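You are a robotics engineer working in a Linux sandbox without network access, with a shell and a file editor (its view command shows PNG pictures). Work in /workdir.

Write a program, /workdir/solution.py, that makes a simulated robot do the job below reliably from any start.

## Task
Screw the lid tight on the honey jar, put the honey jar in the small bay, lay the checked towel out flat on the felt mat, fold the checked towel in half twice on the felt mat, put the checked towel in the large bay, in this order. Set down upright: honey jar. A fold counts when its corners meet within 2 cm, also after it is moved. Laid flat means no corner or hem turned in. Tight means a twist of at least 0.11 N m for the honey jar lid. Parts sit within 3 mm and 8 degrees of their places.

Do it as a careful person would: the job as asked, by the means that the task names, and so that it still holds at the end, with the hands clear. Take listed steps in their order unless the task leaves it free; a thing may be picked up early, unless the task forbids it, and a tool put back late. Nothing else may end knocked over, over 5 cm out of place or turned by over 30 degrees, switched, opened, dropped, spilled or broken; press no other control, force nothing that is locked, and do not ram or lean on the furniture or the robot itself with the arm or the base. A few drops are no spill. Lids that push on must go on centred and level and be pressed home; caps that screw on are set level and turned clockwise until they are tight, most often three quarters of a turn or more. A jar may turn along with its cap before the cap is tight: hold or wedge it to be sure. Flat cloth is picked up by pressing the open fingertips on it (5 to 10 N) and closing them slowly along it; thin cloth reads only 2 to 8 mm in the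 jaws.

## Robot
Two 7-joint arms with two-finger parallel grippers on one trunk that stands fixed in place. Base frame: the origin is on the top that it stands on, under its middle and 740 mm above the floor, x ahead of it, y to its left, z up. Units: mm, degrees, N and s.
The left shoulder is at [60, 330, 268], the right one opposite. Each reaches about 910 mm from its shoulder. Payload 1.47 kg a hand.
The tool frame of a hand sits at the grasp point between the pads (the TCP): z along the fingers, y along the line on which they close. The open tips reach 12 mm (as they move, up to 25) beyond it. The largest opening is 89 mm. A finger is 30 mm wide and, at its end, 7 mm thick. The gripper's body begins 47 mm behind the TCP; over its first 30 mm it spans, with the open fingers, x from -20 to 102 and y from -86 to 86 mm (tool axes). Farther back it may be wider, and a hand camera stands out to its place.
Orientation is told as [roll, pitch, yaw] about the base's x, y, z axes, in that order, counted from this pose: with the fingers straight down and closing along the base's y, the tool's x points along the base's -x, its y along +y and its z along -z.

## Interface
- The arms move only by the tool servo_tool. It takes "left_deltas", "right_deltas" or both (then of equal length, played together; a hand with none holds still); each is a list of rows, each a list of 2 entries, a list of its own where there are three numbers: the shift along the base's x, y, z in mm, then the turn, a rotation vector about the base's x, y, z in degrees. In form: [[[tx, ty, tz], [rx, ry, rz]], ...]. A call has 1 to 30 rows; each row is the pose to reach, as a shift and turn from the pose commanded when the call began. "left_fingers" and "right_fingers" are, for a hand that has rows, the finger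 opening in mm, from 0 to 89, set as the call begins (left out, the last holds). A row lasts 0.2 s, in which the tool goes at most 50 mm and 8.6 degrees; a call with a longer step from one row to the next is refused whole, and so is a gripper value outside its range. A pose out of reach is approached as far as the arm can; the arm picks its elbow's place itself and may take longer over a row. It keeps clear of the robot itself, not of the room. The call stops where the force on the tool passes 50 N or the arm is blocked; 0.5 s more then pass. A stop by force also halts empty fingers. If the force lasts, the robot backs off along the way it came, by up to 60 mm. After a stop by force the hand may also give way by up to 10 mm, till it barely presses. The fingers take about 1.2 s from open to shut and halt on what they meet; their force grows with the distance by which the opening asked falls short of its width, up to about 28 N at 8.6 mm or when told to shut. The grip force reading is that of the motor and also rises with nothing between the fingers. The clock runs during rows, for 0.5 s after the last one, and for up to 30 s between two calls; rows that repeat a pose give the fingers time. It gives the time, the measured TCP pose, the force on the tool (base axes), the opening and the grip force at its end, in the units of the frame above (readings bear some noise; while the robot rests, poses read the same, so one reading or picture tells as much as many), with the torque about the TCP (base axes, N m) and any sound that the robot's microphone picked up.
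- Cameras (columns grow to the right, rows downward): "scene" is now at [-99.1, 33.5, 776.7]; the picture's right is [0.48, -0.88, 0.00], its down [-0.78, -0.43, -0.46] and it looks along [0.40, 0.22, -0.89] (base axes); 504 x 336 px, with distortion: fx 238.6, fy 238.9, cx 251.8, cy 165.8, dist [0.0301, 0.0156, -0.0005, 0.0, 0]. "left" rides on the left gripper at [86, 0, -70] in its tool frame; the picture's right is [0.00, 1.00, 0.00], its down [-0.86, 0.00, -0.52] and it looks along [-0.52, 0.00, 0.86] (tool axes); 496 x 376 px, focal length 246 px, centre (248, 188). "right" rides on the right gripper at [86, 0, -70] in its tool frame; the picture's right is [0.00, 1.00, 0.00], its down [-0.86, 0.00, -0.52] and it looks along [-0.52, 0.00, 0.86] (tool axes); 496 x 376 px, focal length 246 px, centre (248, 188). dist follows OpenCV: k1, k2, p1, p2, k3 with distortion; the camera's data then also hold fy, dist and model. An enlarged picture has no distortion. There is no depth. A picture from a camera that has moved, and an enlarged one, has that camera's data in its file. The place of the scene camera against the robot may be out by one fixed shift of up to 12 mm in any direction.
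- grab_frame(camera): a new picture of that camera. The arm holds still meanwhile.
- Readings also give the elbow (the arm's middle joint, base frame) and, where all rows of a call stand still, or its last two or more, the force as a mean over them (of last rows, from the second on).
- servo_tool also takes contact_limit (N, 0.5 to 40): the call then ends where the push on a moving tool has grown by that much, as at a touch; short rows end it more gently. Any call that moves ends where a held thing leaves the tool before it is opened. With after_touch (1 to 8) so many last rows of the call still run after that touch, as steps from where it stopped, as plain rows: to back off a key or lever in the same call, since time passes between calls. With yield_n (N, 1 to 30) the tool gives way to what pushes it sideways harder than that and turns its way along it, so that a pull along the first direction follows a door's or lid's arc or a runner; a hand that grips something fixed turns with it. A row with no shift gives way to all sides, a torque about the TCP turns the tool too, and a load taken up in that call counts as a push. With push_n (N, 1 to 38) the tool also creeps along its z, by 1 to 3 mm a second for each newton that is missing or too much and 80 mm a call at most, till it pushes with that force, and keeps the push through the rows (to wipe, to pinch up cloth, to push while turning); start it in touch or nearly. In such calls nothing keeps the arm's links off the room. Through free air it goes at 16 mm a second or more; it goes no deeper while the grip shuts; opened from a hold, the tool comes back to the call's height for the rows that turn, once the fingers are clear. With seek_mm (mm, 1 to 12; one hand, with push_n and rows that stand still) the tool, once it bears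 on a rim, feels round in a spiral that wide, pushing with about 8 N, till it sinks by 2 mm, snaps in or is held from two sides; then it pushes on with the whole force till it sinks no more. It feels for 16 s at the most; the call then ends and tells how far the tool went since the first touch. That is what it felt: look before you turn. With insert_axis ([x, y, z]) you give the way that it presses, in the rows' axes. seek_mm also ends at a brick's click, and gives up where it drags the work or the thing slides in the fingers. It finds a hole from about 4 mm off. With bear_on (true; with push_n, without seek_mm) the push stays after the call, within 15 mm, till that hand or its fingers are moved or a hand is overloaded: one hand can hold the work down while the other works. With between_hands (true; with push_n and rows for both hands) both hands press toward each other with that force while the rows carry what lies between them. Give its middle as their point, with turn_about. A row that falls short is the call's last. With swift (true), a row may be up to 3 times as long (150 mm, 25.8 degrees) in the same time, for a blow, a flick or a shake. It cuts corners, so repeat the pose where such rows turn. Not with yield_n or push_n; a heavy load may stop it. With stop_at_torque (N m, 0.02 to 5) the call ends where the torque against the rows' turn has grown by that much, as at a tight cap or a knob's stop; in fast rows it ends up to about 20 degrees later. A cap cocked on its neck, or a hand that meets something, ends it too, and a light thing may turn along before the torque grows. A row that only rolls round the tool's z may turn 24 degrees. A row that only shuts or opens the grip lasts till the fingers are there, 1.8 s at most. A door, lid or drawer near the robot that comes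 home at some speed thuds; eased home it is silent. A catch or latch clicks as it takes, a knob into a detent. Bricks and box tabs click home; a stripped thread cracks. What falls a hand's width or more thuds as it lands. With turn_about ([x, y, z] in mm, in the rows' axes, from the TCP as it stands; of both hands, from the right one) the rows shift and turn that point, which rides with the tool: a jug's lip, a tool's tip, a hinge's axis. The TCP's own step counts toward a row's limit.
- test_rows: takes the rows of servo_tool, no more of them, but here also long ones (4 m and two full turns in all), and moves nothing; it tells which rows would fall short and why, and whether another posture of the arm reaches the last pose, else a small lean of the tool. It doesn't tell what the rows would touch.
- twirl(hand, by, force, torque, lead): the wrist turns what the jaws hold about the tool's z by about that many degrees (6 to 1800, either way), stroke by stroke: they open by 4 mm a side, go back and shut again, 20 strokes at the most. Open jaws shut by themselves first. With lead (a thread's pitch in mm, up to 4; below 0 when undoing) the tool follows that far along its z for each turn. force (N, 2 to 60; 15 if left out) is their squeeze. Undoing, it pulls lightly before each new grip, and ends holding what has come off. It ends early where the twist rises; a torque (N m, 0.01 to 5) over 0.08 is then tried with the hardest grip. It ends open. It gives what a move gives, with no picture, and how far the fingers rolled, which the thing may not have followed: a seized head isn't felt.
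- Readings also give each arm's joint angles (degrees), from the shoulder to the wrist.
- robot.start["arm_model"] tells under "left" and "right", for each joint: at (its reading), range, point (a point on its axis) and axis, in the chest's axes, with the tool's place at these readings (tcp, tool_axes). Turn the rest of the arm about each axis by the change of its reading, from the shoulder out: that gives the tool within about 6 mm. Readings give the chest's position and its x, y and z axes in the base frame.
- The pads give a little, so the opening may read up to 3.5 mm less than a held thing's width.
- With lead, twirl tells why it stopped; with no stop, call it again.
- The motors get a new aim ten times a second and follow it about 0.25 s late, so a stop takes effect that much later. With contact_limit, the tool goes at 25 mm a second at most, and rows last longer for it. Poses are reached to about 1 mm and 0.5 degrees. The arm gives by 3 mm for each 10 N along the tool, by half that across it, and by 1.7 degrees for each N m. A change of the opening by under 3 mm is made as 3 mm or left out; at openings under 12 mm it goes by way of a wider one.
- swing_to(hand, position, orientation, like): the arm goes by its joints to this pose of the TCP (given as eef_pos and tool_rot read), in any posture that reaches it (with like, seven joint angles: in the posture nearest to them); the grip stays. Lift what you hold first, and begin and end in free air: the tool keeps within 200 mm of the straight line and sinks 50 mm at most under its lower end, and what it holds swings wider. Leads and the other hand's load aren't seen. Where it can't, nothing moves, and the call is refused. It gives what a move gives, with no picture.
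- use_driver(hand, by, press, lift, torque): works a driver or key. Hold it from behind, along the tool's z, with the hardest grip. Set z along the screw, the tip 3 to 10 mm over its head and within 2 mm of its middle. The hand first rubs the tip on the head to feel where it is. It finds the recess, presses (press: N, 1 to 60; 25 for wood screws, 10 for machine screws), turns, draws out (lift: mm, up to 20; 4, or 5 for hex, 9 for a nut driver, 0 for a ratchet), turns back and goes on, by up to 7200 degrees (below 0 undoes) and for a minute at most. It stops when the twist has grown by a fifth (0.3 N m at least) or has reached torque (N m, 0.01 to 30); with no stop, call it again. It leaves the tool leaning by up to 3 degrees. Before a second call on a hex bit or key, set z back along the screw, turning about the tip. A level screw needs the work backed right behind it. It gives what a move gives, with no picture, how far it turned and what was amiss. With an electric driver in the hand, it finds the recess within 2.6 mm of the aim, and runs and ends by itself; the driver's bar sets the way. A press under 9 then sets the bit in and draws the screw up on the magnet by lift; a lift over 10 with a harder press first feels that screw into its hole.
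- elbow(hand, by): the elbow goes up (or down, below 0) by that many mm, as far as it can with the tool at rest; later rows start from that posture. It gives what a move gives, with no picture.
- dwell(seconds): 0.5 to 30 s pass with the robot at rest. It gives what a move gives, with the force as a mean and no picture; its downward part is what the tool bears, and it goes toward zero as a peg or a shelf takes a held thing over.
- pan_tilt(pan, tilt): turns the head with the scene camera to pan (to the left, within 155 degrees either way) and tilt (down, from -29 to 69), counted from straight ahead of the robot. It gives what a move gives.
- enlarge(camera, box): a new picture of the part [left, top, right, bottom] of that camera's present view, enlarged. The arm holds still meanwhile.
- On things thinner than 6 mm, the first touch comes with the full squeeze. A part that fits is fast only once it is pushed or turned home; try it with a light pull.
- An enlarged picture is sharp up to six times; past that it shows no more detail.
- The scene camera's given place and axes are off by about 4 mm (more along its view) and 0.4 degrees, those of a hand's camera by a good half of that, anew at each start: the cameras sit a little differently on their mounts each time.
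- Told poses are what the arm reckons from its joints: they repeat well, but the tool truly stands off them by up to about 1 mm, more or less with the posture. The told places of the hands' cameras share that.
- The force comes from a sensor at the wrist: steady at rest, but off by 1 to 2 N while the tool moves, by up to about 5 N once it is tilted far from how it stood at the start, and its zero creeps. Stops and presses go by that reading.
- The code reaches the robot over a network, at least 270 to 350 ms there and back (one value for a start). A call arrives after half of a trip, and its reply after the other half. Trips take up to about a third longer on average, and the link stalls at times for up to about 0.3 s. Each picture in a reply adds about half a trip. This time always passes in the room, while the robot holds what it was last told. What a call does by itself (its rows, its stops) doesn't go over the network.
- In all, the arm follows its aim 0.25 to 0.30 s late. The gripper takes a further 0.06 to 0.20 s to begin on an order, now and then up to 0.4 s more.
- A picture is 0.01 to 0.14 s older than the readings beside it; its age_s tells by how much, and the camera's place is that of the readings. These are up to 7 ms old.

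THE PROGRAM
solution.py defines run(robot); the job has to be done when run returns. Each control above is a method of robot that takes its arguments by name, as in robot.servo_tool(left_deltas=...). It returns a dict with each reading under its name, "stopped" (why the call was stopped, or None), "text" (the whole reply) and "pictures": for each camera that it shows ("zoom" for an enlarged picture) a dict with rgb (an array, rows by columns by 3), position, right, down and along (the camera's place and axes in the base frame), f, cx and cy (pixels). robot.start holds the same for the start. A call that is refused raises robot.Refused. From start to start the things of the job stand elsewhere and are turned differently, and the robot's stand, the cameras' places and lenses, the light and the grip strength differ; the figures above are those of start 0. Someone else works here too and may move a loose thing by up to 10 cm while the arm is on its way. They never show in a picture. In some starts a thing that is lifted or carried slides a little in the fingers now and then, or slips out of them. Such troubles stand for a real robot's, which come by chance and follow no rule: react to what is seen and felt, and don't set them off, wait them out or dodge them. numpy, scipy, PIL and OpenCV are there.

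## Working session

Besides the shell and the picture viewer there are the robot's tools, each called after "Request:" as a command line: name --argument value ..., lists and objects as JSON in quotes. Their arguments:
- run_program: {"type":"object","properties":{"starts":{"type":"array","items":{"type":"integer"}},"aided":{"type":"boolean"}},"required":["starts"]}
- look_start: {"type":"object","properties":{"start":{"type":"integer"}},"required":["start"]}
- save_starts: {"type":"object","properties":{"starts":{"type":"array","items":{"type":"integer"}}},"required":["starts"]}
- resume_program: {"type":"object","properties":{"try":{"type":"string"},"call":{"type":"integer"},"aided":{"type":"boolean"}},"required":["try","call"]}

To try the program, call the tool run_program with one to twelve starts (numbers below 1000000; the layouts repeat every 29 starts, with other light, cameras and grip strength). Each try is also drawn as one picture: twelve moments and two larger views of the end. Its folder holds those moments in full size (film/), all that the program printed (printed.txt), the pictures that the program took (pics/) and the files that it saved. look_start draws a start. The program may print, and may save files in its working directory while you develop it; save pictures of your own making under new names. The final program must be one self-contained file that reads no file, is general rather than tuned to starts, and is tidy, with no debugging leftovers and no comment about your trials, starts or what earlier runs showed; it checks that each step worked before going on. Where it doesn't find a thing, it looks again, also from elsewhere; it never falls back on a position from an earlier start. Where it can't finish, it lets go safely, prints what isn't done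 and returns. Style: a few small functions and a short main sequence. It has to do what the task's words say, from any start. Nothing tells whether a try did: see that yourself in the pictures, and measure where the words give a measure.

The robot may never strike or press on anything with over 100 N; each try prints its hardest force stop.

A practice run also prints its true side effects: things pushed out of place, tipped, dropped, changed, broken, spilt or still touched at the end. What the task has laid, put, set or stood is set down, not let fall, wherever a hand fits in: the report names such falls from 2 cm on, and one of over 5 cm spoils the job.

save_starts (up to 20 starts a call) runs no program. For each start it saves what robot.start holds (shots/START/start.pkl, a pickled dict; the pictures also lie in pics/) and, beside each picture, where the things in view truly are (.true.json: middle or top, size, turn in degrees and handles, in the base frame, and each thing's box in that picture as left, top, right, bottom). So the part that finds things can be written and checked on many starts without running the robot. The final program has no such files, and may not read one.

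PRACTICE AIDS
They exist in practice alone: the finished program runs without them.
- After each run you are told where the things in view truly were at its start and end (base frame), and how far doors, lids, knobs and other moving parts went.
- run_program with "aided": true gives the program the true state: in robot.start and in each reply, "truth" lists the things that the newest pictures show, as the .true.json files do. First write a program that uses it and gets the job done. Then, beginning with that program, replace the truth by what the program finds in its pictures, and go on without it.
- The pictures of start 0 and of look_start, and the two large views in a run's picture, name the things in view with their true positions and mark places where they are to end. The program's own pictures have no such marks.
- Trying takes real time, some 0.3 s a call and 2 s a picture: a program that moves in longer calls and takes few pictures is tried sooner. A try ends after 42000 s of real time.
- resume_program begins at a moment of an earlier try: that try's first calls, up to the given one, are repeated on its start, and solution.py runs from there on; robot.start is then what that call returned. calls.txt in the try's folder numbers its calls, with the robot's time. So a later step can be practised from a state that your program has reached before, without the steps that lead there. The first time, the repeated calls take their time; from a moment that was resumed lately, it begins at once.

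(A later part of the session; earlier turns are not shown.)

```bash
cd /workdir && cat src/e_cloth.py src/g_fold.py src/h_main.py
```

```text
# ---------------------------------------------------------------- handling cloth

PINCH_OPENING, PINCH_FORCE, PAD_INSET = 44, 7, 12
TIP_MIDDLE = np.array([0, 0, FINGER_REACH])
LANE = 320
VARIANT = {}


def see_towel(rig, table):
    """The outline of the whole towel, seen from high above the mat."""
    park(rig, "right")
    shifts = [(140, -40, 410, 180), (150, -200, 430, 170), (60, 60, 410, 200)]
    finder = lambda picture: find_towel(picture, table, table.mat.at(0, -100), 550)
    return search(rig, "left", "towel", finder, np.add(shifts, [*table.mat.centre, 0, 0]))


def see_tip(rig, hand, table, near, toward):
    """Hover by the towel's furthest point that way until it is seen close to the hand; give the outline there."""
    for _ in range(5):
        spot = near + direction(bearing(hand, near)) * max(30, 290 - radius(hand, near))
        spot = np.maximum(spot * [1, SIDE[hand]], [230, -220]) * [1, SIDE[hand]]
        outline = find_towel(look(rig, hand, spot, 220), table, near, 190)
        tip = near - 110 * unit(toward) if outline is None else tip_of(outline, toward)[0]
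        if np.linalg.norm(tip - near) < 75:
            return outline
        near = tip
    raise Trouble("no corner of the towel was found")


def holding(hand, point, yaw, pinched=None, axis=None):
    """A pose with the finger ends at the point, turned to the yaw as far as the wrist allows."""
    yaw = np.clip(yaw, bearing(hand, point) + 15, bearing(hand, point) + 345)
    return tips_at(reach(hand, np.add(point, [0, 0, FINGER_REACH]), yaw, axis), point[:2], point[2], pinched)


def pinching(hand, xy, closing, about=None):
    """The pose in which both finger ends lie on cloth at this place and close that way."""
    yaw = yaw_along(across(closing), bearing(hand, xy) + 180 if about is None else about)
    return holding(hand, [*xy, MAT_TOP + LAYER], yaw, axis=closing)


def tips(rig, hand):
    pose = rig.pose(hand)
    return pose[:3] + tip_offset(pose, rig.pinched[hand])


def between_tips(rig):
    return (tips(rig, "left") + tips(rig, "right")) / 2


def span_of(rig):
    return np.linalg.norm(tips(rig, "left") - tips(rig, "right"))


def press(rig, hand, low, opening, force):
    """Come down from above with this opening and bear on the cloth."""
    if np.linalg.norm(low[:2] - rig.pose(hand)[:2]) > 200:
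        travel(rig, hand, placed(low, z=CLEAR_HEIGHT))
    rig.go(hand, placed(low, z=low[2] + 75), fingers=opening)
    rig.go(hand, low, step=30)
    rig.grip([hand], opening, rows=3, push_n=force)


def rise(rig, hands, by):
    """Raise the hands, also past the stop that comes when cloth slides out of them."""
    goals = {hand: [rig.pose(hand) + [0, 0, by, 0, 0, 0]] for hand in hands}
    if rig.move(goals, step=25, may_stop=True):
        rig.move(goals, step=25, may_stop=True)


def nip(rig, hand):
    """Close the fingers along the cloth that they bear on; tell whether it then hangs on."""
    rig.grip([hand], 0, rows=2, push_n=PINCH_FORCE)
    rise(rig, [hand], 14)
    rig.pinched[hand] = touching_point(rig.pose(hand))
    if rig.width(hand) < 1.3:
        release(rig, [hand])
    return hand in rig.pinched


def pinch(rig, hand, low, opening=PINCH_OPENING):
    press(rig, hand, low, opening, PINCH_FORCE)
    return nip(rig, hand)


def release(rig, hands, opening=PINCH_OPENING):
    rig.grip(hands, opening, rows=3)
    rise(rig, hands, 45)
    for hand in hands:
        rig.pinched.pop(hand, None)


def slip_off(rig, hand, opening=22, shift=None, step=20):
    """Open a little and slide the fingers off the cloth, back along themselves unless told otherwise."""
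    rig.grip([hand], opening, rows=3)
    pose = rig.pose(hand)
    goal = pose + [*(-75 * tool_axes(pose)[:, 2] if shift is None else shift), 0, 0, 0]
    if rig.go(hand, goal, step=step, may_stop=True):
        rig.go(hand, goal, step=step, may_stop=True)
    del rig.pinched[hand]


def pinch_tip(rig, hand, table, near, toward, ridge):
    """Take hold of the towel's furthest point that way.

    The fingers close along one of its sides, since cloth that is pushed on the bias
    shears instead of buckling; a narrow tip is taken across.
    """
    for attempt in range(4):
        near, sides = tip_of(see_tip(rig, hand, table, near, toward), toward)
        opening = PINCH_OPENING + 6 * attempt
        closing, other = sorted(sides, key=lambda side: abs(side @ ridge))
        spot = near + closing * (opening / 2 + 9) + across(closing) * np.sign(across(closing) @ other) * PAD_INSET
        if closing @ other > 0.55 and attempt % 2 == 0:
            closing, spot = across(unit(closing + other)), near + 30 * unit(closing + other)
        if pinch(rig, hand, pinching(hand, spot, closing), opening):
            return
    raise Trouble("the towel's corner could not be pinched")


def check_pinches(rig):
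    for hand in rig.pinched:
        if rig.width(hand) < 0.7:
            raise Trouble(f"the towel slipped from the {hand} hand")


def carry(rig, ways, turn=0, **options):
    """Take the finger ends of each hand through its points, turning the hands meanwhile."""
    poses = {}
    for hand, points in ways.items():
        corners = np.array([tips(rig, hand), *points], float)
        shares = np.linspace(0, 1, 3 * len(points) + 1)[1:]
        path = np.stack([np.interp(shares, np.linspace(0, 1, len(corners)), column) for column in corners.T], -1)
        yaw = rig.pose(hand)[5]
        poses[hand] = [holding(hand, point, yaw + turn * share, rig.pinched[hand]) for point, share in zip(path, shares)]
    rig.move(poses, **options)
    check_pinches(rig)


def carry_edge(rig, middles, span, **options):
    """Carry the cloth with the hands side by side, the point between them passing through the middles."""
    turn = 90 - heading(tips(rig, "left") - tips(rig, "right"))
    ways = {hand: [np.add(middle, [0, SIDE[hand] * span / 2, 0]) for middle in middles] for hand in HANDS}
    carry(rig, ways, turn, **options)


def hang_between(rig, middle, most):
    """Lift the cloth with both hands and draw them apart until it is taut; tell how far apart they got."""
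    carry_edge(rig, [middle], min(span_of(rig), most) - 12)
    more = np.array([0, (most - span_of(rig)) / 2, 0, 0, 0, 0])
    rig.move({hand: [rig.pose(hand) + SIDE[hand] * more] for hand in HANDS}, contact_limit=2.5, may_stop=True)
    check_pinches(rig)
    print("span", span_of(rig))
    return span_of(rig)


def drop_end(rig, hand):
    carry(rig, {hand: [[*tips(rig, hand)[:2], 25]]})
    release(rig, [hand])
# ---------------------------------------------------------------- folding and stowing the towel

PACKET_SIZE = np.divide(TOWEL_SIZE, 2)
STRIP_DEPTH, SKEW, JUT, CORNER_DEPTH, CREASE_REACH = 147, 21, 24, 17, 812
OUTWARD, ALONG = direction(-SKEW), direction(90 - SKEW)
CLAMP_OPENING, CLAMP_ASIDE = 70, 15


def see_side(rig, hand, table, near, outward, height, yaw, level=MAT_TOP):
    """The middle of the towel's side that faces outward, the way it truly faces, and the outline."""
    outline = find_towel(look(rig, hand, near, height, yaw), table, near, 1.3 * height + 40, level)
    if outline is None:
        raise Trouble("the towel was not where it had been")
    ends = [outline[np.argmax(outline @ (0.6 * outward + way * across(outward)))] for way in (1, -1)]
    middle, outward = sum(ends) / 2, across(unit(ends[1] - ends[0]))
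    close = outline[(np.abs((outline - middle) @ across(outward)) < 25) & ((outline - middle) @ outward > -45)]
    if not len(close):
        raise Trouble("the towel's side is not straight")
    print("side", ends)
    return middle + outward * np.median((close - middle) @ outward), outward, outline


def check_packet(outline, place):
    if outline is None:
        raise Trouble(f"the folded towel is not seen {place}")
    box = Box(outline)
    print("packet", place, box.centre, box.size, area(outline) / box.size.prod())
    if not box.measures(np.add(PACKET_SIZE, 11), VARIANT.get("slack", 19)):
        raise Trouble(f"the towel is not folded evenly {place}")
    return box


def draw_strip(rig, table, crease, span):
    """Draw the hanging halves in over the table's edge, askew, until the left end of their crease lies at this place."""
    ways = lambda *stages: {hand: [[*(xy - (hand == "right") * span * ALONG), z] for xy, z in stages] for hand in HANDS}
    beyond = crease + OUTWARD * (table.brink + 20 + span * ALONG[0] - crease[0]) / OUTWARD[0]
    carry(rig, ways((beyond, 180), (beyond, 50)), heading(ALONG) - heading(tips(rig, "left") - tips(rig, "right")))
    carry(rig, ways((crease + 70 * OUTWARD, 30), (crease, MAT_TOP + 5)), step=25)


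def fold_lengthwise(rig, table, corners):
    """Lift the towel by the middles of its short sides, so that the halves hang together, and lay it down again.

    Its left corners then jut over the table's edge. Tell where the ends of the crease lie.
    """
    near = [table.brink, corners[1, 1][1]]
    table.brink = find_brink(look(rig, "left", np.subtract(near, [100, 0]), CLEAR_HEIGHT, 180), near)
    print("brink", table.brink)
    for hand in HANDS:
        middle, yaw = (corners[1, SIDE[hand]] + corners[-1, SIDE[hand]]) / 2, 180 + 90 * SIDE[hand]
        middle, outward, _ = see_side(rig, hand, table, middle, SIDE[hand] * LEFTWARD, 160, yaw)
        if not pinch(rig, hand, pinching(hand, middle - PAD_INSET * outward, across(outward), yaw)):
            raise Trouble("the towel's side could not be pinched")
    x, y, _ = between_tips(rig)
    span = hang_between(rig, [x, y, 180], span_of(rig) + 8) - 3
    x = table.brink + VARIANT.get("jut", JUT) - STRIP_DEPTH * OUTWARD[0] - PAD_INSET * ALONG[0]
    furthest = SHOULDER["right"][1] + np.sqrt(CREASE_REACH**2 - (x - SHOULDER["right"][0]) ** 2)
    draw_strip(rig, table, np.array([x, min(table.mat.centre[1] + 235, furthest)]), span)
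    ends = {hand: tips(rig, hand)[:2] for hand in HANDS}
    release(rig, HANDS, 24)
    return ends


def strip_corner(ends, hand):
    """Where the strip's two corners at that hand's end are due."""
    return ends[hand] + STRIP_DEPTH * OUTWARD + SIDE[hand] * PAD_INSET * ALONG


def see_right_corner(picture, table, due):
    outline = find_towel(dict(picture, fingers=[]), table, due - 40 * (OUTWARD - ALONG), 130, MAT_TOP + 2)
    seen = None if outline is None else corner_near(outline, due, OUTWARD, -ALONG)
    print("corner", due, seen)
    return due if seen is None else seen


def edgewise(point, tilt, turn):
    """The pose of the left hand that points to the right, camera outward, with the inner corner of its fingers here."""
    pose = np.array([0, 0, 0, *(tilt * direction(180 - turn)), 180 - turn])
    return pose + np.append(point - tool_axes(pose) @ [-FINGER_HALF_WIDTH, 0, FINGER_REACH], [0, 0, 0])


def clamp_corners(rig, table, corner):
    """Take the jutting corners flat between the left pads."""
    beside = lambda out, back, z: edgewise([table.brink + out, corner[1] - VARIANT.get("deep", CORNER_DEPTH) + back, z], 75, 12)
    rig.go("left", placed(rig.pose("left"), z=CLEAR_HEIGHT), reach("left", [table.brink - 30, corner[1] + 15, 170], 180), fingers=60)
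    rig.go("left", beside(45, 15, 90), beside(40, 15, 0))
    rig.go("left", beside(3, 0, 0), contact_limit=3, may_stop=True)
    rig.grip(["left"], 0)
    pose = rig.pose("left")
    rig.pinched["left"] = np.array([(np.append(corner, 0) - pose[:3]) @ tool_axes(pose)[:, 0], 0, FINGER_REACH])
    print("corners", corner, rig.width("left"), rig.pinched["left"])


def take_pleat(rig, end):
    """Pinch the crease with the right hand where the left one held it."""
    lean = np.clip((radius("right", end) - 700) / 4.5, 12, 30)
    low = leaning(end - 8 * ALONG + VARIANT.get("onto", 4) * OUTWARD, -ALONG, lean, 180 + heading(ALONG))
    low[3:5] -= 3 * ALONG
    rig.go("right", rig.pose("right") + [0, 0, 40, 0, 0, 0], placed(low, z=low[2] + 75), turn=8.5)
    if not any(pinch(rig, "right", low, opening) for opening in (VARIANT.get("wide", 48), 62)):
        raise Trouble("the towel's crease could not be pinched")
    print("pleat", rig.width("right"), rig.read("right", "force"))


def fold_across(rig, table, ends):
    """Carry the strip's left end over to its right end."""
    clamp_corners(rig, table, strip_corner(ends, "left"))
    take_pleat(rig, ends["left"])
    check_pinches(rig)
    poses, starts = {hand: rig.pose(hand) for hand in HANDS}, {hand: tips(rig, hand)[:2] for hand in HANDS}
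    mirrored = {hand: np.array([1, -1]) * ([OUTWARD, ALONG] @ (starts[hand] - strip_corner(ends, "left"))) for hand in HANDS}
    shorts = {"left": VARIANT.get("lag", 40), "right": VARIANT.get("short", 55)}

    def pose_at(hand, corner, short, share, z, turn):
        goal = corner + (mirrored[hand] * [0.98, 1] + [0, short]) @ [OUTWARD, ALONG]
        turn = turn if hand == "left" else min(2 * share, 1) * (VARIANT.get("lean", 14) - np.linalg.norm(poses[hand][3:5]))
        turned = swivel(poses[hand], poses[hand][:3], poses[hand][:3], [*(turn * OUTWARD), 0])
        return tips_at(turned, starts[hand] + share * (goal - starts[hand]), z, rig.pinched[hand])

    def carry_end(corner, *stages):
        rig.move({hand: [pose_at(hand, corner, shorts[hand], *stage) for stage in stages] for hand in HANDS}, step=22, turn=6)
        check_pinches(rig)

    corner, high = strip_corner(ends, "right"), VARIANT.get("high", 30)
    carry_end(corner, (0.04, 45, 5), (0.27, 115, 35), (0.55, 150, 55), (0.8, 85 + high / 2, 55))
    corner = see_right_corner(rig.picture("left"), table, corner)
    carry_end(corner, (1, high, 55))
    rig.overview()
    slip_off(rig, "right")
    rig.picture("right")
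    rig.go("right", np.array([300, -330, 170, 0, 0, 230]))
    park(rig, "right")
    rig.overview()
    rig.go("left", pose_at("left", corner, VARIANT.get("spare", 4), 1, 19, 122), step=10, turn=4)
    rig.picture("left")
    slip_off(rig, "left", 14, np.append(45 * OUTWARD, 0), 15)
    rig.picture("left")
    rig.go("left", rig.pose("left") + [0, 0, 50, 0, 0, 0], reach("left", [*corner, CLEAR_HEIGHT], 180))
    rig.picture("left")
    return check_packet(see_towel(rig, table), "on the mat")


def pinch_from_near(rig, low, opening=PINCH_OPENING):
    """Pinch with the right hand, which comes in from the robot's side, past the left one."""
    if np.linalg.norm(low[:3] - rig.pose("right")[:3]) > 100:
        travel(rig, "right", low + [-60, -120, 120, 0, 0, 0])
        rig.go("right", low + [-25, 0, 75, 0, 0, 0], fingers=opening)
    return pinch(rig, "right", low, opening)


def scooping(xy, outward, z):
    """The slanted pose, open toward the cloth, in which the lower finger ends at this place and height."""
    pose = np.array([0, 0, 0, *(52 * across(outward)), 90 + heading(outward)])
    axes = tool_axes(pose)
    finger = [0, np.sign(axes[:2, 1] @ outward) * (CLAMP_OPENING / 2 + 7), FINGER_REACH - 7]
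    return pose + np.append([*xy, z] - axes @ finger, [0, 0, 0])


def pinch_crease_end(rig, corner, outward):
    """Pinch the packet's corner where all its layers join."""
    inward = across(outward) * -1
    for opening in VARIANT.get("openings", (32, 44, 56)):
        low = leaning(corner + 9 * inward - (opening / 2 - 8) * outward, -inward, 22, 360 + heading(inward))
        if pinch_from_near(rig, low, opening):
            return
    raise Trouble("the folded towel's corner could not be pinched")


def clamp_packet(rig, table, packet):
    """Take all four layers flat between the left pads, while the right hand raises the crease by one end."""
    crease, outward, outline = see_side(rig, "left", table, packet.centre + 90 * ALONG, ALONG, 170, 180, 9)
    spot = crease - CLAMP_ASIDE * across(outward)
    rig.go("left", scooping(spot + 70 * outward, outward, 90), fingers=CLAMP_OPENING)
    pinch_crease_end(rig, tip_of(outline, 0.8 * outward + across(outward))[0], outward)
    pinched = rig.pose("right")
    rig.go("right", pinched + [*(-VARIANT.get("raise", 46) / 4 * outward), VARIANT.get("raise", 46), 0, 0, 0], step=20)
    check_pinches(rig)
    rig.go("left", scooping(spot + 30 * outward, outward, MAT_TOP + 10))
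    rig.picture("left")
    rig.go("left", *(scooping(spot - inset * outward, outward, MAT_TOP + 3) for inset in (-15, VARIANT.get("depth", 32))), step=12)
    rig.go("right", placed(pinched, z=pinched[2] + 5), step=15)
    slip_off(rig, "right")
    rig.go("right", rig.pose("right") + [-30, -150, 50, 0, 0, 0])
    park(rig, "right")
    rig.grip(["left"], 0)
    rig.picture("left")
    rig.pinched["left"] = TIP_MIDDLE
    print("clamp", rig.width("left"))
    start = tips(rig, "left")[:2]
    carry(rig, {"left": [[*(start - inset * outward), z] for inset, z in ((10, 90), (60, 190), (80, 290))]}, step=30)


def see_bay(rig, tray):
    return find_in_bay(look(rig, "left", tray.at(LARGE_BAY + 80, 0), 240, 180), tray)


def lay_in_bay(rig, tray):
    """Lay the hanging towel in the large bay, drawing it over the near wall, which keeps its layers together."""
    wall, turn = -TRAY_SIZE[0] / 2, VARIANT.get("turn", 90)
    path = [[*tray.at(wall + ahead, CLAMP_ASIDE * turn / 90), z]
            for ahead, z in ((-30, 275), (-30, 220), (10, 208), (70, 168), (170, 72), (224, 20))]
    yaw = 180 + turn + heading(tray.axes[0])
    rig.swing("left", holding("left", path[0], yaw, TIP_MIDDLE))
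    rig.call("dwell", seconds=1.5)
    rig.picture("left")
    rig.go("left", *(holding("left", point, yaw, TIP_MIDDLE) for point in path[1:]), step=20)
    check_pinches(rig)
    rig.picture("left")
    slip_off(rig, "left")
    check_packet(see_bay(rig, tray), "in the large bay")
# ---------------------------------------------------------------- the job

def put_jar_back(rig, hand):
    withdraw(rig, hand)
    start, here = rig.taken[hand], rig.pose(hand)
    rig.go(hand, placed(here, z=165), placed(start, [400, (here[1] + start[1]) / 2], 165), placed(start, z=165))
    set_down(rig, hand, "jar", start)


def put_towel_back(rig):
    """Leave the towel to one hand, which lowers it on the mat."""
    for hand in sorted(rig.pinched, key=rig.width):
        if len(rig.pinched) == 2 or rig.width(hand) < 0.7:
            release(rig, [hand])
            park(rig, hand)
    for hand in list(rig.pinched):
        park(rig, OTHER[hand])
        carry(rig, {hand: [[*tips(rig, hand)[:2], 330], [LANE, 200 * SIDE[hand], 450], [LANE, 60, 250], [LANE, 60 - 100 * SIDE[hand], 40]]})
        release(rig, [hand])


def let_go(rig):
    """Put down whatever the hands hold, and raise them."""
    with suppress(Trouble):
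        for hand in [hand for hand in rig.taken if holds_jar(rig, hand)]:
            put_jar_back(rig, hand)
        put_towel_back(rig)
    rig.pinched.clear()
    for hand in HANDS:
        with suppress(Trouble):
            open_up(rig, hand)


def keep_trying(rig, tries, step, *args):
    """Do a step; after trouble let go and begin it anew."""
    for left in reversed(range(tries)):
        try:
            return step(rig, *args)
        except Trouble as trouble:
            print(f"{step.__name__}: {trouble}")
            let_go(rig)
            if not left:
                raise


def fold_and_stow(rig, table):
    ends = fold_lengthwise(rig, table, spread(rig, table))
    clamp_packet(rig, table, fold_across(rig, table, ends))
    lay_in_bay(rig, table.tray)
```

```bash
cd /workdir && cat tmp/src_064/g_fold.py && diff tmp/src_064/e_cloth.py src/e_cloth.py
```

```text
# ---------------------------------------------------------------- folding and stowing the towel

STRIP_SIZE, PACKET_SIZE = (TOWEL_SIZE[0] / 2, TOWEL_SIZE[1]), (TOWEL_SIZE[0] / 2, TOWEL_SIZE[1] / 2)
CLAMP_OPENING, CLAMP_ASIDE = 70, 15


def see_side(rig, hand, table, near, outward, height, yaw, level=MAT_TOP):
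    """The middle of the towel's side that faces outward, the way it truly faces, and the outline."""
    outline = find_towel(look(rig, hand, near, height, yaw), table, near, 1.3 * height + 40, level)
    if outline is None:
        raise Trouble("the towel was not where it had been")
    ends = [outline[np.argmax(outline @ (0.6 * outward + way * across(outward)))] for way in (1, -1)]
    middle, outward = sum(ends) / 2, across(unit(ends[1] - ends[0]))
    close = outline[(np.abs((outline - middle) @ across(outward)) < 25) & ((outline - middle) @ outward > -45)]
    if not len(close):
        raise Trouble("the towel's side is not straight")
    print("side", ends)
    return middle + outward * np.median((close - middle) @ outward), outward, outline


def check_size(rig, table, size, name):
    outline = see_towel(rig, table)
    box = Box(outline)
    print(name, box.centre, box.size, area(outline) / box.size.prod())
    if not box.measures(np.add(size, 11), 19):
        raise Trouble(f"the {name} fold is not even")
    return box


def fold_lengthwise(rig, table, corners):
    """Lift the towel by the middles of its short sides, so that the halves hang together, and lay it down again."""
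    for hand in HANDS:
        middle, yaw = (corners[1, SIDE[hand]] + corners[-1, SIDE[hand]]) / 2, 180 + 90 * SIDE[hand]
        middle, outward, _ = see_side(rig, hand, table, middle, SIDE[hand] * LEFTWARD, 160, yaw)
        if not pinch(rig, hand, pinching(hand, middle - PAD_INSET * outward, across(outward), yaw)):
            raise Trouble("the towel's side could not be pinched")
    x, y, _ = between_tips(rig)
    span = hang_between(rig, [x, y, 180], span_of(rig) + 8) - 3
    carry_edge(rig, [[table.edge + 45, y, 180], [table.edge + 45, y, 50]], span)
    carry_edge(rig, [[table.edge - 130, y, 30], [table.edge - 200, y, MAT_TOP + 5]], span, step=25)
    release(rig, HANDS, 30)
    return check_size(rig, table, STRIP_SIZE, "first")


def pinch_from_near(rig, low, opening=PINCH_OPENING):
    """Pinch with the right hand, which comes in from the robot's side, past the left one."""
    if np.linalg.norm(low[:3] - rig.pose("right")[:3]) > 100:
        travel(rig, "right", low + [-60, -120, 120, 0, 0, 0])
        rig.go("right", low + [-25, 0, 75, 0, 0, 0], fingers=opening)
    return pinch(rig, "right", low, opening)


def grip_ridge(rig, hem, outward):
    """Close the left hand on the open end of the ridge and bring it level; tell whether both layers came along."""
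    grasp = leaning(hem - VARIANT.get("inset", 8) * outward, outward, 30, 180 + heading(outward), VARIANT.get("tip", 11))
    rig.go("left", placed(grasp, z=grasp[2] + 50), grasp, step=25, fingers=OPEN)
    rig.picture("left")
    rig.grip(["left"], 0)
    rig.pinched["left"] = TIP_MIDDLE
    level = swivel(rig.pose("left"), tips(rig, "left"), tips(rig, "left"), [*(-12 * across(outward)), 0])
    rig.go("left", tips_at(level, tips(rig, "left")[:2], tips(rig, "right")[2] - VARIANT.get("sag", 4), TIP_MIDDLE), step=10, turn=4)
    beneath = cloth_ahead(rig.picture("left"), tips(rig, "left") + [*(15 * outward), 0], outward, (-6, 0, 6))
    print("beneath", beneath, rig.width("left"), rig.width("right"))
    return beneath < 21 and rig.width("left") > 1.3


def hold_middle(rig, table, strip):
    """Take the strip by its middle. Lifting the crease raises a ridge in both layers, right across to the hems."""
    hem, outward, outline = see_side(rig, "left", table, strip.at(strip.size[0] / 2 - 20, 0), AHEAD, 230, 180, 5)
    hem -= VARIANT.get("bias", 0) * across(outward)
    depth = ((hem - outline[np.abs((outline - hem) @ across(outward)) < 25]) @ outward).max()
    rig.go("left", leaning(hem + 20 * outward, outward, 30, 180 + heading(outward), 100))
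    spots = [hem - (depth - VARIANT.get("over", 8) - more) * outward for more in (0, 4, 8)]
    if not any(pinch_from_near(rig, pinching("right", spot, across(outward), 360), VARIANT.get("wide", 60)) for spot in spots):
        raise Trouble("the strip's crease could not be pinched")
    rise(rig, ["right"], VARIANT.get("lift", 42) - tips(rig, "right")[2])
    rig.picture("left")
    if not grip_ridge(rig, hem, outward):
        raise Trouble("the strip's hems could not be gripped")


def fold_across(rig, table, strip):
    """Lift the strip by its middle and lay it down doubled, with the new crease to the left."""
    hold_middle(rig, table, strip)
    apart = unit((tips(rig, "right") - tips(rig, "left"))[:2])
    rig.go("right", rig.pose("right") + [*(15 * apart), 0, 0, 0, 0], contact_limit=VARIANT.get("taut", 1.5), may_stop=True)
    x, y, _ = between_tips(rig)
    sag = VARIANT.get("sag", 4)
    shift_pair(rig, [[x, y, 235 - sag / 2]], step=25)
    x, end = table.edge - 160, max(200, table.mat.centre[1] - 45)
    shift_pair(rig, [[x, end - 300, 225 - sag / 2]], -heading(-apart), step=30, rest=5)
    rig.picture("left")
    for back, z, slope, slant in ((200, 135, 60, 0), (90, 40, 20, 0), (0, 20, 0, 1)):
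        lag = {"left": sag * direction(slope), "right": 0}
        rig.move({hand: [swivel(rig.pose(hand), tips(rig, hand), [tips(rig, hand)[0], *([end - back, z] - lag[hand] * np.ones(2))],
                                [-slant * {"left": 45, "right": 15}[hand], 0, 0])] for hand in HANDS}, step=18, turn=6)
    check_pinches(rig)
    slip_off(rig, HANDS)
    rig.go("right", rig.pose("right") + [-30, -150, 50, 0, 0, 0])
    packet = check_size(rig, table, PACKET_SIZE, "second")
    look(rig, "left", packet.at(packet.size[0] / 2 + 10, -packet.size[1] / 2 + 40), 130, 180)
    return packet


def scooping(xy, outward, z):
    """The slanted pose, open toward the cloth, in which the lower finger ends at this place and height."""
    pose = np.array([0, 0, 0, *(52 * across(outward)), 90 + heading(outward)])
    axes = tool_axes(pose)
    finger = [0, np.sign(axes[:2, 1] @ outward) * (CLAMP_OPENING / 2 + 7), FINGER_REACH - 7]
    return pose + np.append([*xy, z] - axes @ finger, [0, 0, 0])


def pinch_crease_end(rig, corner, outward):
    """Pinch the packet's corner where all its layers join."""
    inward = across(outward) * -1
    for opening in VARIANT.get("openings", (32, 44, 56)):
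        low = leaning(corner + 9 * inward - (opening / 2 - 8) * outward, -inward, 22, 360 + heading(inward))
        if pinch_from_near(rig, low, opening):
            return
    raise Trouble("the folded towel's corner could not be pinched")


def clamp_packet(rig, table, packet):
    """Take all four layers flat between the left pads, while the right hand raises the crease by one end."""
    crease, outward, outline = see_side(rig, "left", table, packet.at(0, packet.size[1] / 2 - 20), LEFTWARD, 170, 180, 9)
    spot = crease - CLAMP_ASIDE * across(outward)
    rig.go("left", scooping(spot + 70 * outward, outward, 90), fingers=CLAMP_OPENING)
    pinch_crease_end(rig, tip_of(outline, 0.8 * outward + across(outward))[0], outward)
    pinched = rig.pose("right")
    rig.go("right", pinched + [*(-10 * outward), 46, 0, 0, 0], step=20)
    check_pinches(rig)
    rig.go("left", scooping(spot + 30 * outward, outward, MAT_TOP + 10))
    rig.picture("left")
    rig.go("left", *(scooping(spot - inset * outward, outward, MAT_TOP + 3) for inset in (-15, VARIANT.get("depth", 32))), step=12)
    rig.go("right", placed(pinched, z=pinched[2] + 5), step=15)
    slip_off(rig, ["right"])
    rig.go("right", rig.pose("right") + [-30, -150, 50, 0, 0, 0])
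    park(rig, "right")
    rig.grip(["left"], 0)
    rig.picture("left")
    rig.pinched["left"] = TIP_MIDDLE
    print("clamp", rig.width("left"))
    start = tips(rig, "left")[:2]
    carry(rig, {"left": [[*(start - inset * outward), z] for inset, z in ((10, 90), (60, 190), (80, 290))]}, step=30)


def lay_in_bay(rig, tray):
    """Lay the hanging towel in the large bay, drawing it over the near wall, which keeps its layers together."""
    wall, turn = -TRAY_SIZE[0] / 2, VARIANT.get("turn", -90)
    path = [[*tray.at(wall + ahead, CLAMP_ASIDE * turn / 90), z]
            for ahead, z in ((-30, 275), (-30, 220), (10, 208), (70, 168), (180, 70), (240, 20))]
    yaw = 180 + turn + heading(tray.axes[0])
    rig.swing("left", holding("left", path[0], yaw, TIP_MIDDLE))
    rig.call("dwell", seconds=1.5)
    rig.picture("left")
    rig.go("left", *(holding("left", point, yaw, TIP_MIDDLE) for point in path[1:]), step=20)
    check_pinches(rig)
    rig.picture("left")
    slip_off(rig, ["left"])
    look(rig, "left", tray.at(LARGE_BAY + 80, 0), 240, 180)
    print("laid")
93,100c93,100
< def slip_off(rig, hands):
<     """Open a little and draw the fingers back along themselves, so that the cloth stays as it lies."""
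<     rig.grip(hands, 22, rows=3)
<     goals = {hand: [rig.pose(hand) - [*(75 * tool_axes(rig.pose(hand))[:, 2]), 0, 0, 0]] for hand in hands}
<     if rig.move(goals, step=20, may_stop=True):
<         rig.move(goals, step=20, may_stop=True)
<     for hand in hands:
<         del rig.pinched[hand]
---
> def slip_off(rig, hand, opening=22, shift=None, step=20):
>     """Open a little and slide the fingers off the cloth, back along themselves unless told otherwise."""
>     rig.grip([hand], opening, rows=3)
>     pose = rig.pose(hand)
>     goal = pose + [*(-75 * tool_axes(pose)[:, 2] if shift is None else shift), 0, 0, 0]
>     if rig.go(hand, goal, step=step, may_stop=True):
>         rig.go(hand, goal, step=step, may_stop=True)
>     del rig.pinched[hand]
145,152d144
< 
< 
< def shift_pair(rig, middles, turn=0, **options):
<     """Move both hands as one, the point between their finger ends passing through the middles."""
<     shares = np.linspace(0, turn, len(middles) + 1)[1:]
<     rig.move({hand: [swivel(rig.pose(hand), between_tips(rig), middle, [0, 0, share]) for middle, share in zip(middles, shares)]
<               for hand in HANDS}, **options)
<     check_pinches(rig)
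```

```bash
cd /workdir && cat src/f_towel.py src/b_vision.py
```

```text
# ---------------------------------------------------------------- spreading the towel

DIAGONAL_SPAN, LONG_EDGE_SPAN, SLIDE_FORCE = 455, 350, 9


def towel_place(table):
    """The middle of the flat towel's near edge: far out and to the right, clear of the left arm's foot."""
    ahead, left = table.mat.at(MAT_SIZE[0] / 2 - TOWEL_SIZE[0] - 10, (TOWEL_SIZE[1] - MAT_SIZE[1]) / 2 + 10)
    return np.array([max(ahead, 108), left])


def take_heap(rig, table):
    """Pinch the towel where it juts out most, or on its top if it is in layers there, and tell with which hand."""
    outline = see_towel(rig, table)
    middle, box = outline.mean(0), Box(outline)
    hand = "left" if middle[1] > -60 else "right"
    park(rig, OTHER[hand])
    handy = np.array([radius(hand, point) > 250 and point[0] < table.edge - 15 for point in outline])
    point = outline[np.argmax(np.linalg.norm(outline - middle, axis=1) * handy)]
    if area(outline) < 0.85 * box.size.prod():
        pinch_tip(rig, hand, table, point, unit(point - middle), across(direction(bearing(hand, point))))
        if rig.width(hand) < 5:
            return hand
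        release(rig, [hand])
    low = pinching(hand, 0.55 * point + 0.45 * middle, box.axes[1])
    if not pinch(rig, hand, placed(low, z=low[2] + 8), 60):
        raise Trouble("the towel could not be pinched")
    return hand


def take_tail(rig, hand, table):
    """Let the towel hang from one hand, draw it out along the table, and pinch its tail with the other."""
    side, top = SIDE[hand], np.array([LANE, -150 * SIDE[hand], 560])
    for short in (0, 230):
        turn = bearing(hand, top) + 180 + 45 * side - rig.pose(hand)[5]
        carry(rig, {hand: [[LANE, tips(rig, hand)[1] * 0.5, 330], top]}, turn, rest=4)
        carry(rig, {hand: [[LANE, (230 - 0.8 * short) * side, 270 - short / 3], [LANE, (490 - short) * side, 150 - short / 3]]})
        try:
            return pinch_tip(rig, OTHER[hand], table, np.array([LANE, 70.0 * side]), -side * LEFTWARD, LEFTWARD)
        except Trouble:
            park(rig, OTHER[hand])
    raise Trouble("the towel's tail could not be taken")


def leave_to(rig, hand):
    """Let the towel that both hands hold hang from this one alone."""
    if tips(rig, hand)[2] < 100:
        x, y, _ = between_tips(rig)
        carry_edge(rig, [[(x + LANE + 40) / 2, y / 2, 200], [LANE + 40, 0, 320]], max(span_of(rig) - 12, 200))
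    release(rig, [OTHER[hand]])
    park(rig, OTHER[hand])


def hold_diagonal(rig, table, hand):
    """End with two opposite corners in the hands: the tail of a freely hanging cloth is a corner."""
    for _ in range(4):
        take_tail(rig, hand, table)
        if span_of(rig) > 330 and hang_between(rig, [LANE + 40, 0, 320], DIAGONAL_SPAN + 15) > DIAGONAL_SPAN:
            return
        hand = OTHER[hand]
        leave_to(rig, hand)
    raise Trouble("the towel did not come untangled")


def hold_long_edge(rig, table):
    """Lay the towel down by its diagonal, so that both other corners show; tell which hand swapped to the upper one."""
    span, line = span_of(rig), table.edge - 250
    carry_edge(rig, [[line + 300, 0, 320], [line + 300, 0, 130]], span)
    carry_edge(rig, [[line + 60, 0, 70], [line - 20, 0, 40]], span, step=30)
    picture = rig.overview()
    outline = find_towel(picture, table, (line + 150, 0), 180)
    if outline is None:
        raise Trouble("the towel's flaps were not seen")
    hand, tip = upper_flap(picture, outline)
    drop_end(rig, hand)
    pinch_tip(rig, hand, table, tip, np.array([1, 0.4 * SIDE[hand]]), unit(tip - tips(rig, OTHER[hand])[:2]))
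    return hand


def lay_outward(rig, table):
    """Draw the towel out over the table until the held edge hangs over the far side; let go if it has unfolded."""
    y = towel_place(table)[1]
    span = hang_between(rig, [LANE, y, 310], TOWEL_SIZE[1] - 10) - 4
    if span < LONG_EDGE_SPAN:
        return False
    carry_edge(rig, [[215, y, 300]], span, rest=2)
    carry_edge(rig, [[345, y, 180], [table.edge + 45, y, 40]], span, step=30)
    outline = find_towel(rig.overview(), table, (table.edge - 150, y), 200)
    trails = [table.edge - np.min(outline[np.abs(outline[:, 1] - y - aside) < 10, 0], initial=table.edge)
              for aside in (-110, 0, 110)] if outline is not None else [0]
    print("trails", trails)
    if np.mean(trails) < 190 or min(trails) < 140:
        return False
    release(rig, HANDS)
    return True


def see_near_corners(rig, table, ahead):
    """The corners of the towel's near edge, or None unless that edge lies out flat."""
    corners, missing = {}, []
    for hand in HANDS:
        near, toward = [ahead, towel_place(table)[1] + SIDE[hand] * TOWEL_SIZE[1] / 2], SIDE[hand] * LEFTWARD - AHEAD
        corners[hand], gap = corner_of(see_tip(rig, hand, table, np.array(near), toward), toward)
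        missing.append(gap)
    print("near", corners, missing)
    return corners, max(missing) < 8 and abs(np.linalg.norm(corners["left"] - corners["right"]) - TOWEL_SIZE[1] - 8) < 17


def draw_in(rig, table, corners):
    """Press on the near corners and slide the towel in over the table's edge, which combs out the far ones."""
    goals = {}
    for hand in HANDS:
        goal = towel_place(table) + SIDE[hand] * (TOWEL_SIZE[1] / 2 + 3) * LEFTWARD
        goals[hand] = pinching(hand, goal + [30, -SIDE[hand] * 36], LEFTWARD)
        press(rig, hand, goals[hand] + [*(corners[hand] - goal), 0, 0, 0, 0], 30, 6)
    for share in (0, 1 / 4, 1 / 3, 1 / 2, 1):
        ways = {}
        for hand in HANDS:
            pose, spare = rig.pose(hand), rig.read(hand, "force")[2] - SLIDE_FORCE
            ways[hand] = [placed(pose + share * (goals[hand] - pose), z=pose[2] + np.clip(0.2 * spare, -1.5, 1.5))]
        rig.move(ways, step=12)
    rise(rig, HANDS, 45)


def see_corners(rig, table):
    """The towel's corners by (far or near, left or right), and those of them at which it does not lie flat."""
    outline = see_towel(rig, table)
    found = {key: corner_of(outline, np.array(key)) for key in ((1, 1), (1, -1), (-1, -1), (-1, 1))}
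    corners = {key: corner for key, (corner, _) in found.items()}
    points = np.array(list(corners.values()))
    sides = np.linalg.norm(points - np.roll(points, 1, 0), axis=1) - np.tile(TOWEL_SIZE, 2)
    print("flat", round(area(outline) / np.prod(TOWEL_SIZE), 3), sides, np.array([gap for _, gap in found.values()]))
    if area(outline) < np.prod(TOWEL_SIZE) or sides.min() < -9 or sides.max() > 28:
        return corners, list(corners)
    behind_arm = lambda corner: radius("left", corner) < 85
    return corners, [key for key, (corner, gap) in found.items() if gap > 9 + 10 * behind_arm(corner)]


def stroke_corner(rig, hand, corner):
    """Sweep the shut fingers out over a far corner that is turned in, and press it flat."""
    outward = unit([1, SIDE[hand]])
    start, end = (pinching(hand, corner - inset * outward, outward) + [0, 0, 2, 0, 0, 0] for inset in (55, 9))
    travel(rig, hand, placed(start, z=CLEAR_HEIGHT))
    rig.go(hand, placed(start, z=start[2] + 20), fingers=0, rest=2)
    rig.go(hand, start, end, step=10)
    rig.grip([hand], 0, rows=3, push_n=PINCH_FORCE)
    rise(rig, [hand], 45)


def smooth_out(rig, table):
    """Flatten the far corners if need be; tell where the corners are and whether the towel lies flat."""
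    corners, faults = see_corners(rig, table)
    for _ in range(2):
        if not faults or min(faults)[0] < 0:
            break
        for hand in [hand for hand in HANDS if (1, SIDE[hand]) in faults]:
            stroke_corner(rig, hand, corners[1, SIDE[hand]])
        corners, faults = see_corners(rig, table)
    return corners, not faults


def spread(rig, table):
    """Lay the towel out flat on the mat, and tell where its corners are."""
    hand = take_heap(rig, table)
    for _ in range(4):
        hold_diagonal(rig, table, hand)
        hand = hold_long_edge(rig, table)
        for relaid in range(4):
            if not lay_outward(rig, table):
                break
            edge, smooth = see_near_corners(rig, table, table.edge - 215)
            ahead = -1
            if smooth:
                draw_in(rig, table, edge)
                corners, flat = smooth_out(rig, table)
                if flat:
                    return corners
                edge, ahead = {side: corners[1, SIDE[side]] for side in HANDS}, 1
            for side in HANDS:
                pinch_tip(rig, side, table, edge[side], np.array([0.6 * ahead, SIDE[side]]), LEFTWARD)
        leave_to(rig, hand)
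    raise Trouble("the towel does not lie flat")
# ---------------------------------------------------------------- seeing

def colour_cast(rgb):
    """How much too warm the picture is, judged by its coolest parts: the table and the mat."""
    pixels = cv2.blur(np.float32(rgb), (5, 5))[::3, ::3]
    pixels = pixels[pixels[..., 1] > 60] + 8
    return np.percentile(np.log(pixels[:, 0] / pixels[:, 1]), 10) + 0.22 if len(pixels) else 0.0


def camera_shift(picture):
    """How far a hand's camera sits off its told place, in its own axes, judged by the open fingers."""
    corner, size, play, zoom, depth = np.array([100, 221]), np.array([63, 46]), 16, 4, 112
    shape = np.zeros(size[::-1] * zoom, np.float32)
    cv2.fillPoly(shape, [np.int32((FINGER_END_IN_VIEW - corner) * zoom)], -1)
    light = np.log(np.minimum(np.float32(picture["rgb"]).max(-1), 100) + 10)
    (left, top), (right, bottom) = corner - play, corner + size + play
    due = FINGER_END_IN_VIEW[1:3].mean(0) - [picture["cx"], picture["cy"]]
    seen = []
    for side in (light, light[:, ::-1]):
        match = cv2.matchTemplate(cv2.resize(side[top:bottom, left:right], None, fx=zoom, fy=zoom), shape, cv2.TM_CCOEFF_NORMED)
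        seen.append(due + np.array(cv2.minMaxLoc(match)[3]) / zoom - play)
    middle = np.array([seen[0][0] - seen[1][0], seen[0][1] + seen[1][1], 2 * picture["f"]]) / (seen[0][0] + seen[1][0])
    return (np.array([0, due[1], picture["f"]]) - due[0] * middle) * depth / picture["f"]


class View:
    """A picture redrawn as a map of one level: rows along x, columns along y."""

    def __init__(self, picture, centre, half, z, step=1.0):
        self.step, self.origin = step, np.asarray(centre[:2], float) - half
        self.z, self.camera = z, np.asarray(picture["position"])
        rows, columns = np.mgrid[:int(2 * half / step), :int(2 * half / step)]
        self.xy = self.origin + step * np.stack([rows, columns], -1)
        ray = np.dstack([self.xy, np.full(rows.shape, z)]) - picture["position"]
        depth = np.maximum(ray @ picture["along"], 1)
        u = np.float32(ray @ picture["right"] / depth * picture["f"] + picture["cx"] - 0.5)
        v = np.float32(ray @ picture["down"] / depth * picture["f"] + picture["cy"] - 0.5)
        clear = np.full(picture["rgb"].shape[:2], 255, np.uint8)
        for finger in picture["fingers"]:
            cv2.fillPoly(clear, [finger], 0)
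        self.seen = cv2.remap(clear, u, v, cv2.INTER_LINEAR) == 255
        self.rgb = cv2.remap(np.float32(picture["rgb"]), u, v, cv2.INTER_LINEAR, borderMode=cv2.BORDER_REPLICATE)
        logs = np.log(cv2.GaussianBlur(self.rgb, (0, 0), 1.0 / step) + 8)
        cast = colour_cast(picture["rgb"])
        self.red = logs[..., 0] - logs[..., 1] - cast
        self.blue = logs[..., 2] - logs[..., 1] + 0.6 * cast

    def outline(self, mask):
        """The points round the largest patch of the mask, or None."""
        contours, _ = cv2.findContours(np.uint8(mask), cv2.RETR_EXTERNAL, cv2.CHAIN_APPROX_NONE)
        if not contours:
            return None
        return self.origin + self.step * max(contours, key=cv2.contourArea)[:, 0, ::-1]

    def opened(self, mask, size):
        """The mask without what is narrower than the size."""
        brush = np.ones((round(size / self.step) | 1,) * 2, np.uint8)
        return cv2.morphologyEx(np.uint8(mask), cv2.MORPH_OPEN, brush) > 0

    def within(self, polygon):
        mask = np.zeros(self.seen.shape, np.uint8)
        cv2.fillConvexPoly(mask, np.int32(np.round((polygon - self.origin) / self.step))[:, ::-1], 1)
        return mask > 0

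    def sight(self, height):
        """Where the camera's lines of sight to the map pass that height."""
        return self.xy + (self.camera[:2] - self.xy) * (height - self.z) / (self.camera[2] - self.z)

    def behind(self, columns):
        """What is seen through upright columns, each given by its middle, radius, bottom and top."""
        mask = np.zeros(self.seen.shape, bool)
        for centre, size, bottom, top in columns:
            low, high = self.sight(bottom), self.sight(min(top, self.camera[2] - 1))
            share = ((centre - low) * (high - low)).sum(-1) / np.maximum(((high - low) ** 2).sum(-1), 1e-6)
            mask |= np.linalg.norm(low + np.clip(share, 0, 1)[..., None] * (high - low) - centre, axis=-1) < size
        return mask

    def mean_round(self, layer, size):
        brush = cv2.getStructuringElement(cv2.MORPH_ELLIPSE, (round(size / self.step) | 1,) * 2)
        return cv2.filter2D(np.float32(layer), -1, brush / brush.sum())


class Box:
    """A rectangle on the table, its first axis pointing away from the robot, its second to the left."""

    def __init__(self, points):
        corners = cv2.boxPoints(cv2.minAreaRect(np.float32(points))).astype(float)
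        ahead = max(np.roll(corners, 1, 0) - corners, key=lambda side: unit(side)[0])
        self.axes = np.array([unit(ahead), direction(heading(ahead) + 90)])
        self.centre = corners.mean(0)
        self.size = np.ptp(corners @ self.axes.T, axis=0)

    def at(self, ahead, left):
        return self.centre + np.array([ahead, left]) @ self.axes

    def corners(self):
        return [self.at(*self.size / 2 * [ahead, left]) for ahead in (1, -1) for left in (1, -1)]

    def local(self, points):
        return (np.asarray(points)[..., :2] - self.centre) @ self.axes.T

    def measures(self, size, slack):
        return np.abs(np.sort(self.size) - np.sort(size)).max() < slack


class Table:
    """Where the mat and the tray are, and how far ahead the table ends."""

    def __init__(self, mat, tray):
        self.mat, self.tray = mat, tray
        self.edge = mat.at(MAT_SIZE[0] / 2 + 30, 0)[0]
        self.brink = self.edge + 25


def lid_match(picture, near, half, z):
    """How well a gold circle of the lid's size shows at this height, and the middle of its top."""
    view = View(picture, near, half + 35, z, 0.5 if half < 150 else 1.0)
    smooth = cv2.GaussianBlur(view.rgb, (0, 0), 0.6 / view.step)
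    dx, dy = np.gradient(smooth, view.step, axis=(0, 1))
    edge = ((dx + 1j * dy) ** 2).sum(-1) / ((dx**2 + dy**2).sum(-1) + 60)
    span = np.arange(-30, 30.1, view.step)
    spoke = span[:, None] + 1j * span
    ring = np.exp(-0.5 * ((np.abs(spoke) - LID_WIDTH / 2) / 0.6) ** 2)
    ring = ring / ring.sum() * np.exp(2j * np.angle(spoke))
    roundness = cv2.filter2D(edge.real, -1, ring.real) + cv2.filter2D(edge.imag, -1, ring.imag)
    roundness *= view.mean_round((view.red > -0.1) & (view.red < 0.3), 40) > 0.75
    best = np.unravel_index(roundness.argmax(), roundness.shape)
    return roundness[best], np.append(view.xy[best], z)


def find_lid(picture, near, half, levels=(LID_HEIGHT, LID_ON_JAR)):
    """The middle of the lid's top, at the level where it shows best, or None."""
    score, top = max((lid_match(picture, near, half, z) for z in levels), key=lambda match: match[0] - match[1][2] / 900)
    return top if score > 0.62 else None


def find_jar(picture, near, half, lid=None):
    """Roughly the middle of the standing jar, open or closed, or None. A lid elsewhere is left out."""
    filled, crowded = [], []
    for z in (6, 22, 38, 54):
        view = View(picture, near, half + 60, z, 1.0 if half < 150 else 2.0)
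        warm = np.clip((view.red + 0.17) / 0.16, 0, 1) * (view.seen & ~view.behind(PEDESTALS + lid_column(lid)))
        filled.append(view.mean_round(warm * table_area(view), 48))
        crowded.append(view.mean_round(np.maximum(warm, ~view.seen), 110))
    score = np.min(filled, 0) * (np.mean(crowded, 0) < 0.55)
    best = np.unravel_index(score.argmax(), score.shape)
    summit = (score > score[best] - 0.08) & (np.linalg.norm(view.xy - view.xy[best], axis=-1) < 25)
    return view.xy[summit].mean(0) if score[best] > 0.6 else None


def lid_column(top):
    return [] if top is None else [(top[:2], LID_WIDTH / 2 + 7, top[2] - LID_HEIGHT - 4, top[2] + 4)]


def table_area(view, known=()):
    """Where the table and the mat lie, with all that is on them. Points known to be on the table count in."""
    bare = view.opened(view.seen & (view.red < -0.08) & (view.rgb[..., 1] > 50), 12)
    _, labels, stats, _ = cv2.connectedComponentsWithStats(np.uint8(bare))
    wide = bare & (stats[labels, cv2.CC_STAT_AREA] * view.step**2 > 4000)
    points = np.float32(np.vstack([view.xy[wide], *known]))
    return view.within(cv2.convexHull(points)[:, 0]) if len(points) else wide


def find_mat(picture):
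    view = View(picture, picture["position"], 750, MAT_TOP, 1.5)
    outline = view.outline(view.opened(view.seen & (view.red < -0.08) & (view.blue < -0.07), 10))
    mat = None if outline is None else Box(outline)
    return mat if mat and mat.measures(MAT_SIZE, 25) else None


def find_brink(picture, near):
    """How far ahead the table ends."""
    view = View(picture, near, 60, 0, 0.5)
    bare = view.opened(view.seen & (view.red < -0.08) & (view.rgb[..., 1] > 50), 5)
    return np.median([view.xy[column, 0, 0].max() + 1 for column in bare.T if column.any()] or near[0])


def find_tray(picture):
    """The tray's rim, with its first axis pointing to the end that has the small bay."""
    view = View(picture, picture["position"], 500, TRAY_HEIGHT)
    outline = view.outline(view.opened(view.seen & table_area(view) & (view.red > 0) & (view.blue < -0.2), 9))
    tray = None if outline is None else Box(outline)
    if not tray or not tray.measures(TRAY_SIZE, 14):
        return None
    if tray.size[1] > tray.size[0]:
        tray.axes = np.array([tray.axes[1], -tray.axes[0]])
    along, across = np.moveaxis(tray.local(view.xy), -1, 0)
    ridges = np.abs(np.dstack(np.gradient(cv2.GaussianBlur(view.rgb[..., 1], (0, 0), 2))) @ tray.axes[0])
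    ends = [ridges[(np.abs(along - end * TRAY_DIVIDER) < 20) & (np.abs(across) < 80)].mean() for end in (1, -1)]
    tray.axes *= np.sign(ends[0] - ends[1])
    return tray


def find_towel(picture, table, near, half, z=MAT_TOP):
    """The towel's outline on the table, or None."""
    view = View(picture, near, half, z, 1.0 if half < 250 else 1.5)
    cloth = view.seen & table_area(view, table.mat.corners()) & (view.red > -0.06) & ~view.behind(PEDESTALS)
    for height in (0, TRAY_HEIGHT / 2, TRAY_HEIGHT):
        cloth &= (np.abs(table.tray.local(view.sight(height))) > np.array(TRAY_SIZE) / 2 + 10).any(-1)
    _, labels = cv2.connectedComponents(np.uint8(view.opened(cloth, 3)))
    striped = np.bincount(labels[cloth & (view.red > 0.3)], minlength=labels.max() + 1) * view.step**2 > 150
    return view.outline(striped[labels] & (labels > 0))


def find_in_bay(picture, tray):
    """The outline of the cloth in the large bay, or None."""
    view = View(picture, tray.at(LARGE_BAY, 0), 220, TRAY_FLOOR + 4 * LAYER)
    along, across = np.moveaxis(tray.local(view.xy), -1, 0)
    inside = (np.abs(along - LARGE_BAY) < 152) & (np.abs(across) < TRAY_SIZE[1] / 2 - 4)
    outline = view.outline(view.opened(view.seen & inside & (view.blue > -0.22) & (view.red > -0.06), 5))
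    return outline if outline is not None and area(outline) > 4000 else None


def sides_from(outline, toward, start, end):
    """The outline's furthest point that way, and its stretches between these distances from it."""
    ring = np.roll(outline, -np.argmax(outline @ toward), axis=0)
    sides = []
    for way in (ring, ring[::-1]):
        gone = np.maximum.accumulate(np.linalg.norm(way - ring[0], axis=1))
        sides.append(way[(gone >= min(start, gone[-1] / 2)) & (gone <= end)])
    return ring[0], sides


def tip_of(outline, toward):
    """The outline's furthest point that way, and the directions of the two sides that leave it."""
    tip, sides = sides_from(outline, toward, 20, 60)
    return tip, [unit(side[-1] - tip) for side in sides]


def corner_of(outline, toward):
    """Where the two sides at the outline's furthest point that way meet, and how much cloth is missing there."""
    tip, sides = sides_from(outline, toward, 50, 110)
    normals = np.array([across(unit(side[-1] - side[0])) for side in sides])
    if abs(np.linalg.det(normals)) < 0.7:
        return tip, 100.0
    corner = np.linalg.solve(normals, [normal @ side.mean(0) for normal, side in zip(normals, sides)])
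    return corner, np.linalg.norm(outline - corner, axis=1).min()


def corner_near(outline, due, *normals):
    """Where the two sides meet that face these ways and are due to meet at this place, or None."""
    local, lines = (outline - due) @ np.transpose(normals), []
    for off, along in (local.T, local.T[::-1]):
        side = (np.abs(off) < 22) & (along < -30) & (along > -130)
        if side.sum() < 30:
            return None
        lines.append(np.polyfit(along[side], off[side], 1))
    (first, a), (second, b) = lines
    return due + (np.linalg.solve([[1, -first], [-second, 1]], [a, b]) - RIM) @ np.array(normals)


def upper_flap(picture, outline):
    """Of the two flaps of a towel laid down by its diagonal: the hand on the upper one's side, and its tip."""
    flaps = {hand: tip_of(outline, np.array([1, 0.5 * SIDE[hand]])) for hand in HANDS}
    left, right = flaps["left"][0], flaps["right"][0]
    shorter, longer = sorted((left, right), key=lambda tip: tip[0])
    between = outline[(outline[:, 1] < left[1]) & (outline[:, 1] > right[1]) & (outline[:, 0] > shorter[0] - 120)]
    notch = between[between[:, 0].argmin()] if len(between) else shorter
    if left[1] - right[1] < 80 or longer[0] - shorter[0] > 70 or shorter[0] - notch[0] < 15:
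        return ("left" if longer[1] > 0 else "right"), longer
    slope = np.dstack(np.gradient(View(picture, notch - [48, 0], 32, MAT_TOP).red))
    strength = np.linalg.norm(slope, axis=-1) + 1e-9
    # Where the flaps overlap, the stripes run along the hems of the upper one.
    agreement = lambda hand: sum((strength**2 * np.exp(-(slope @ side / strength / 0.2) ** 2)).sum() for side in flaps[hand][1])
    hand = max(HANDS, key=agreement)
    return hand, flaps[hand][0]


def area(outline):
    return cv2.contourArea(np.float32(outline))
```

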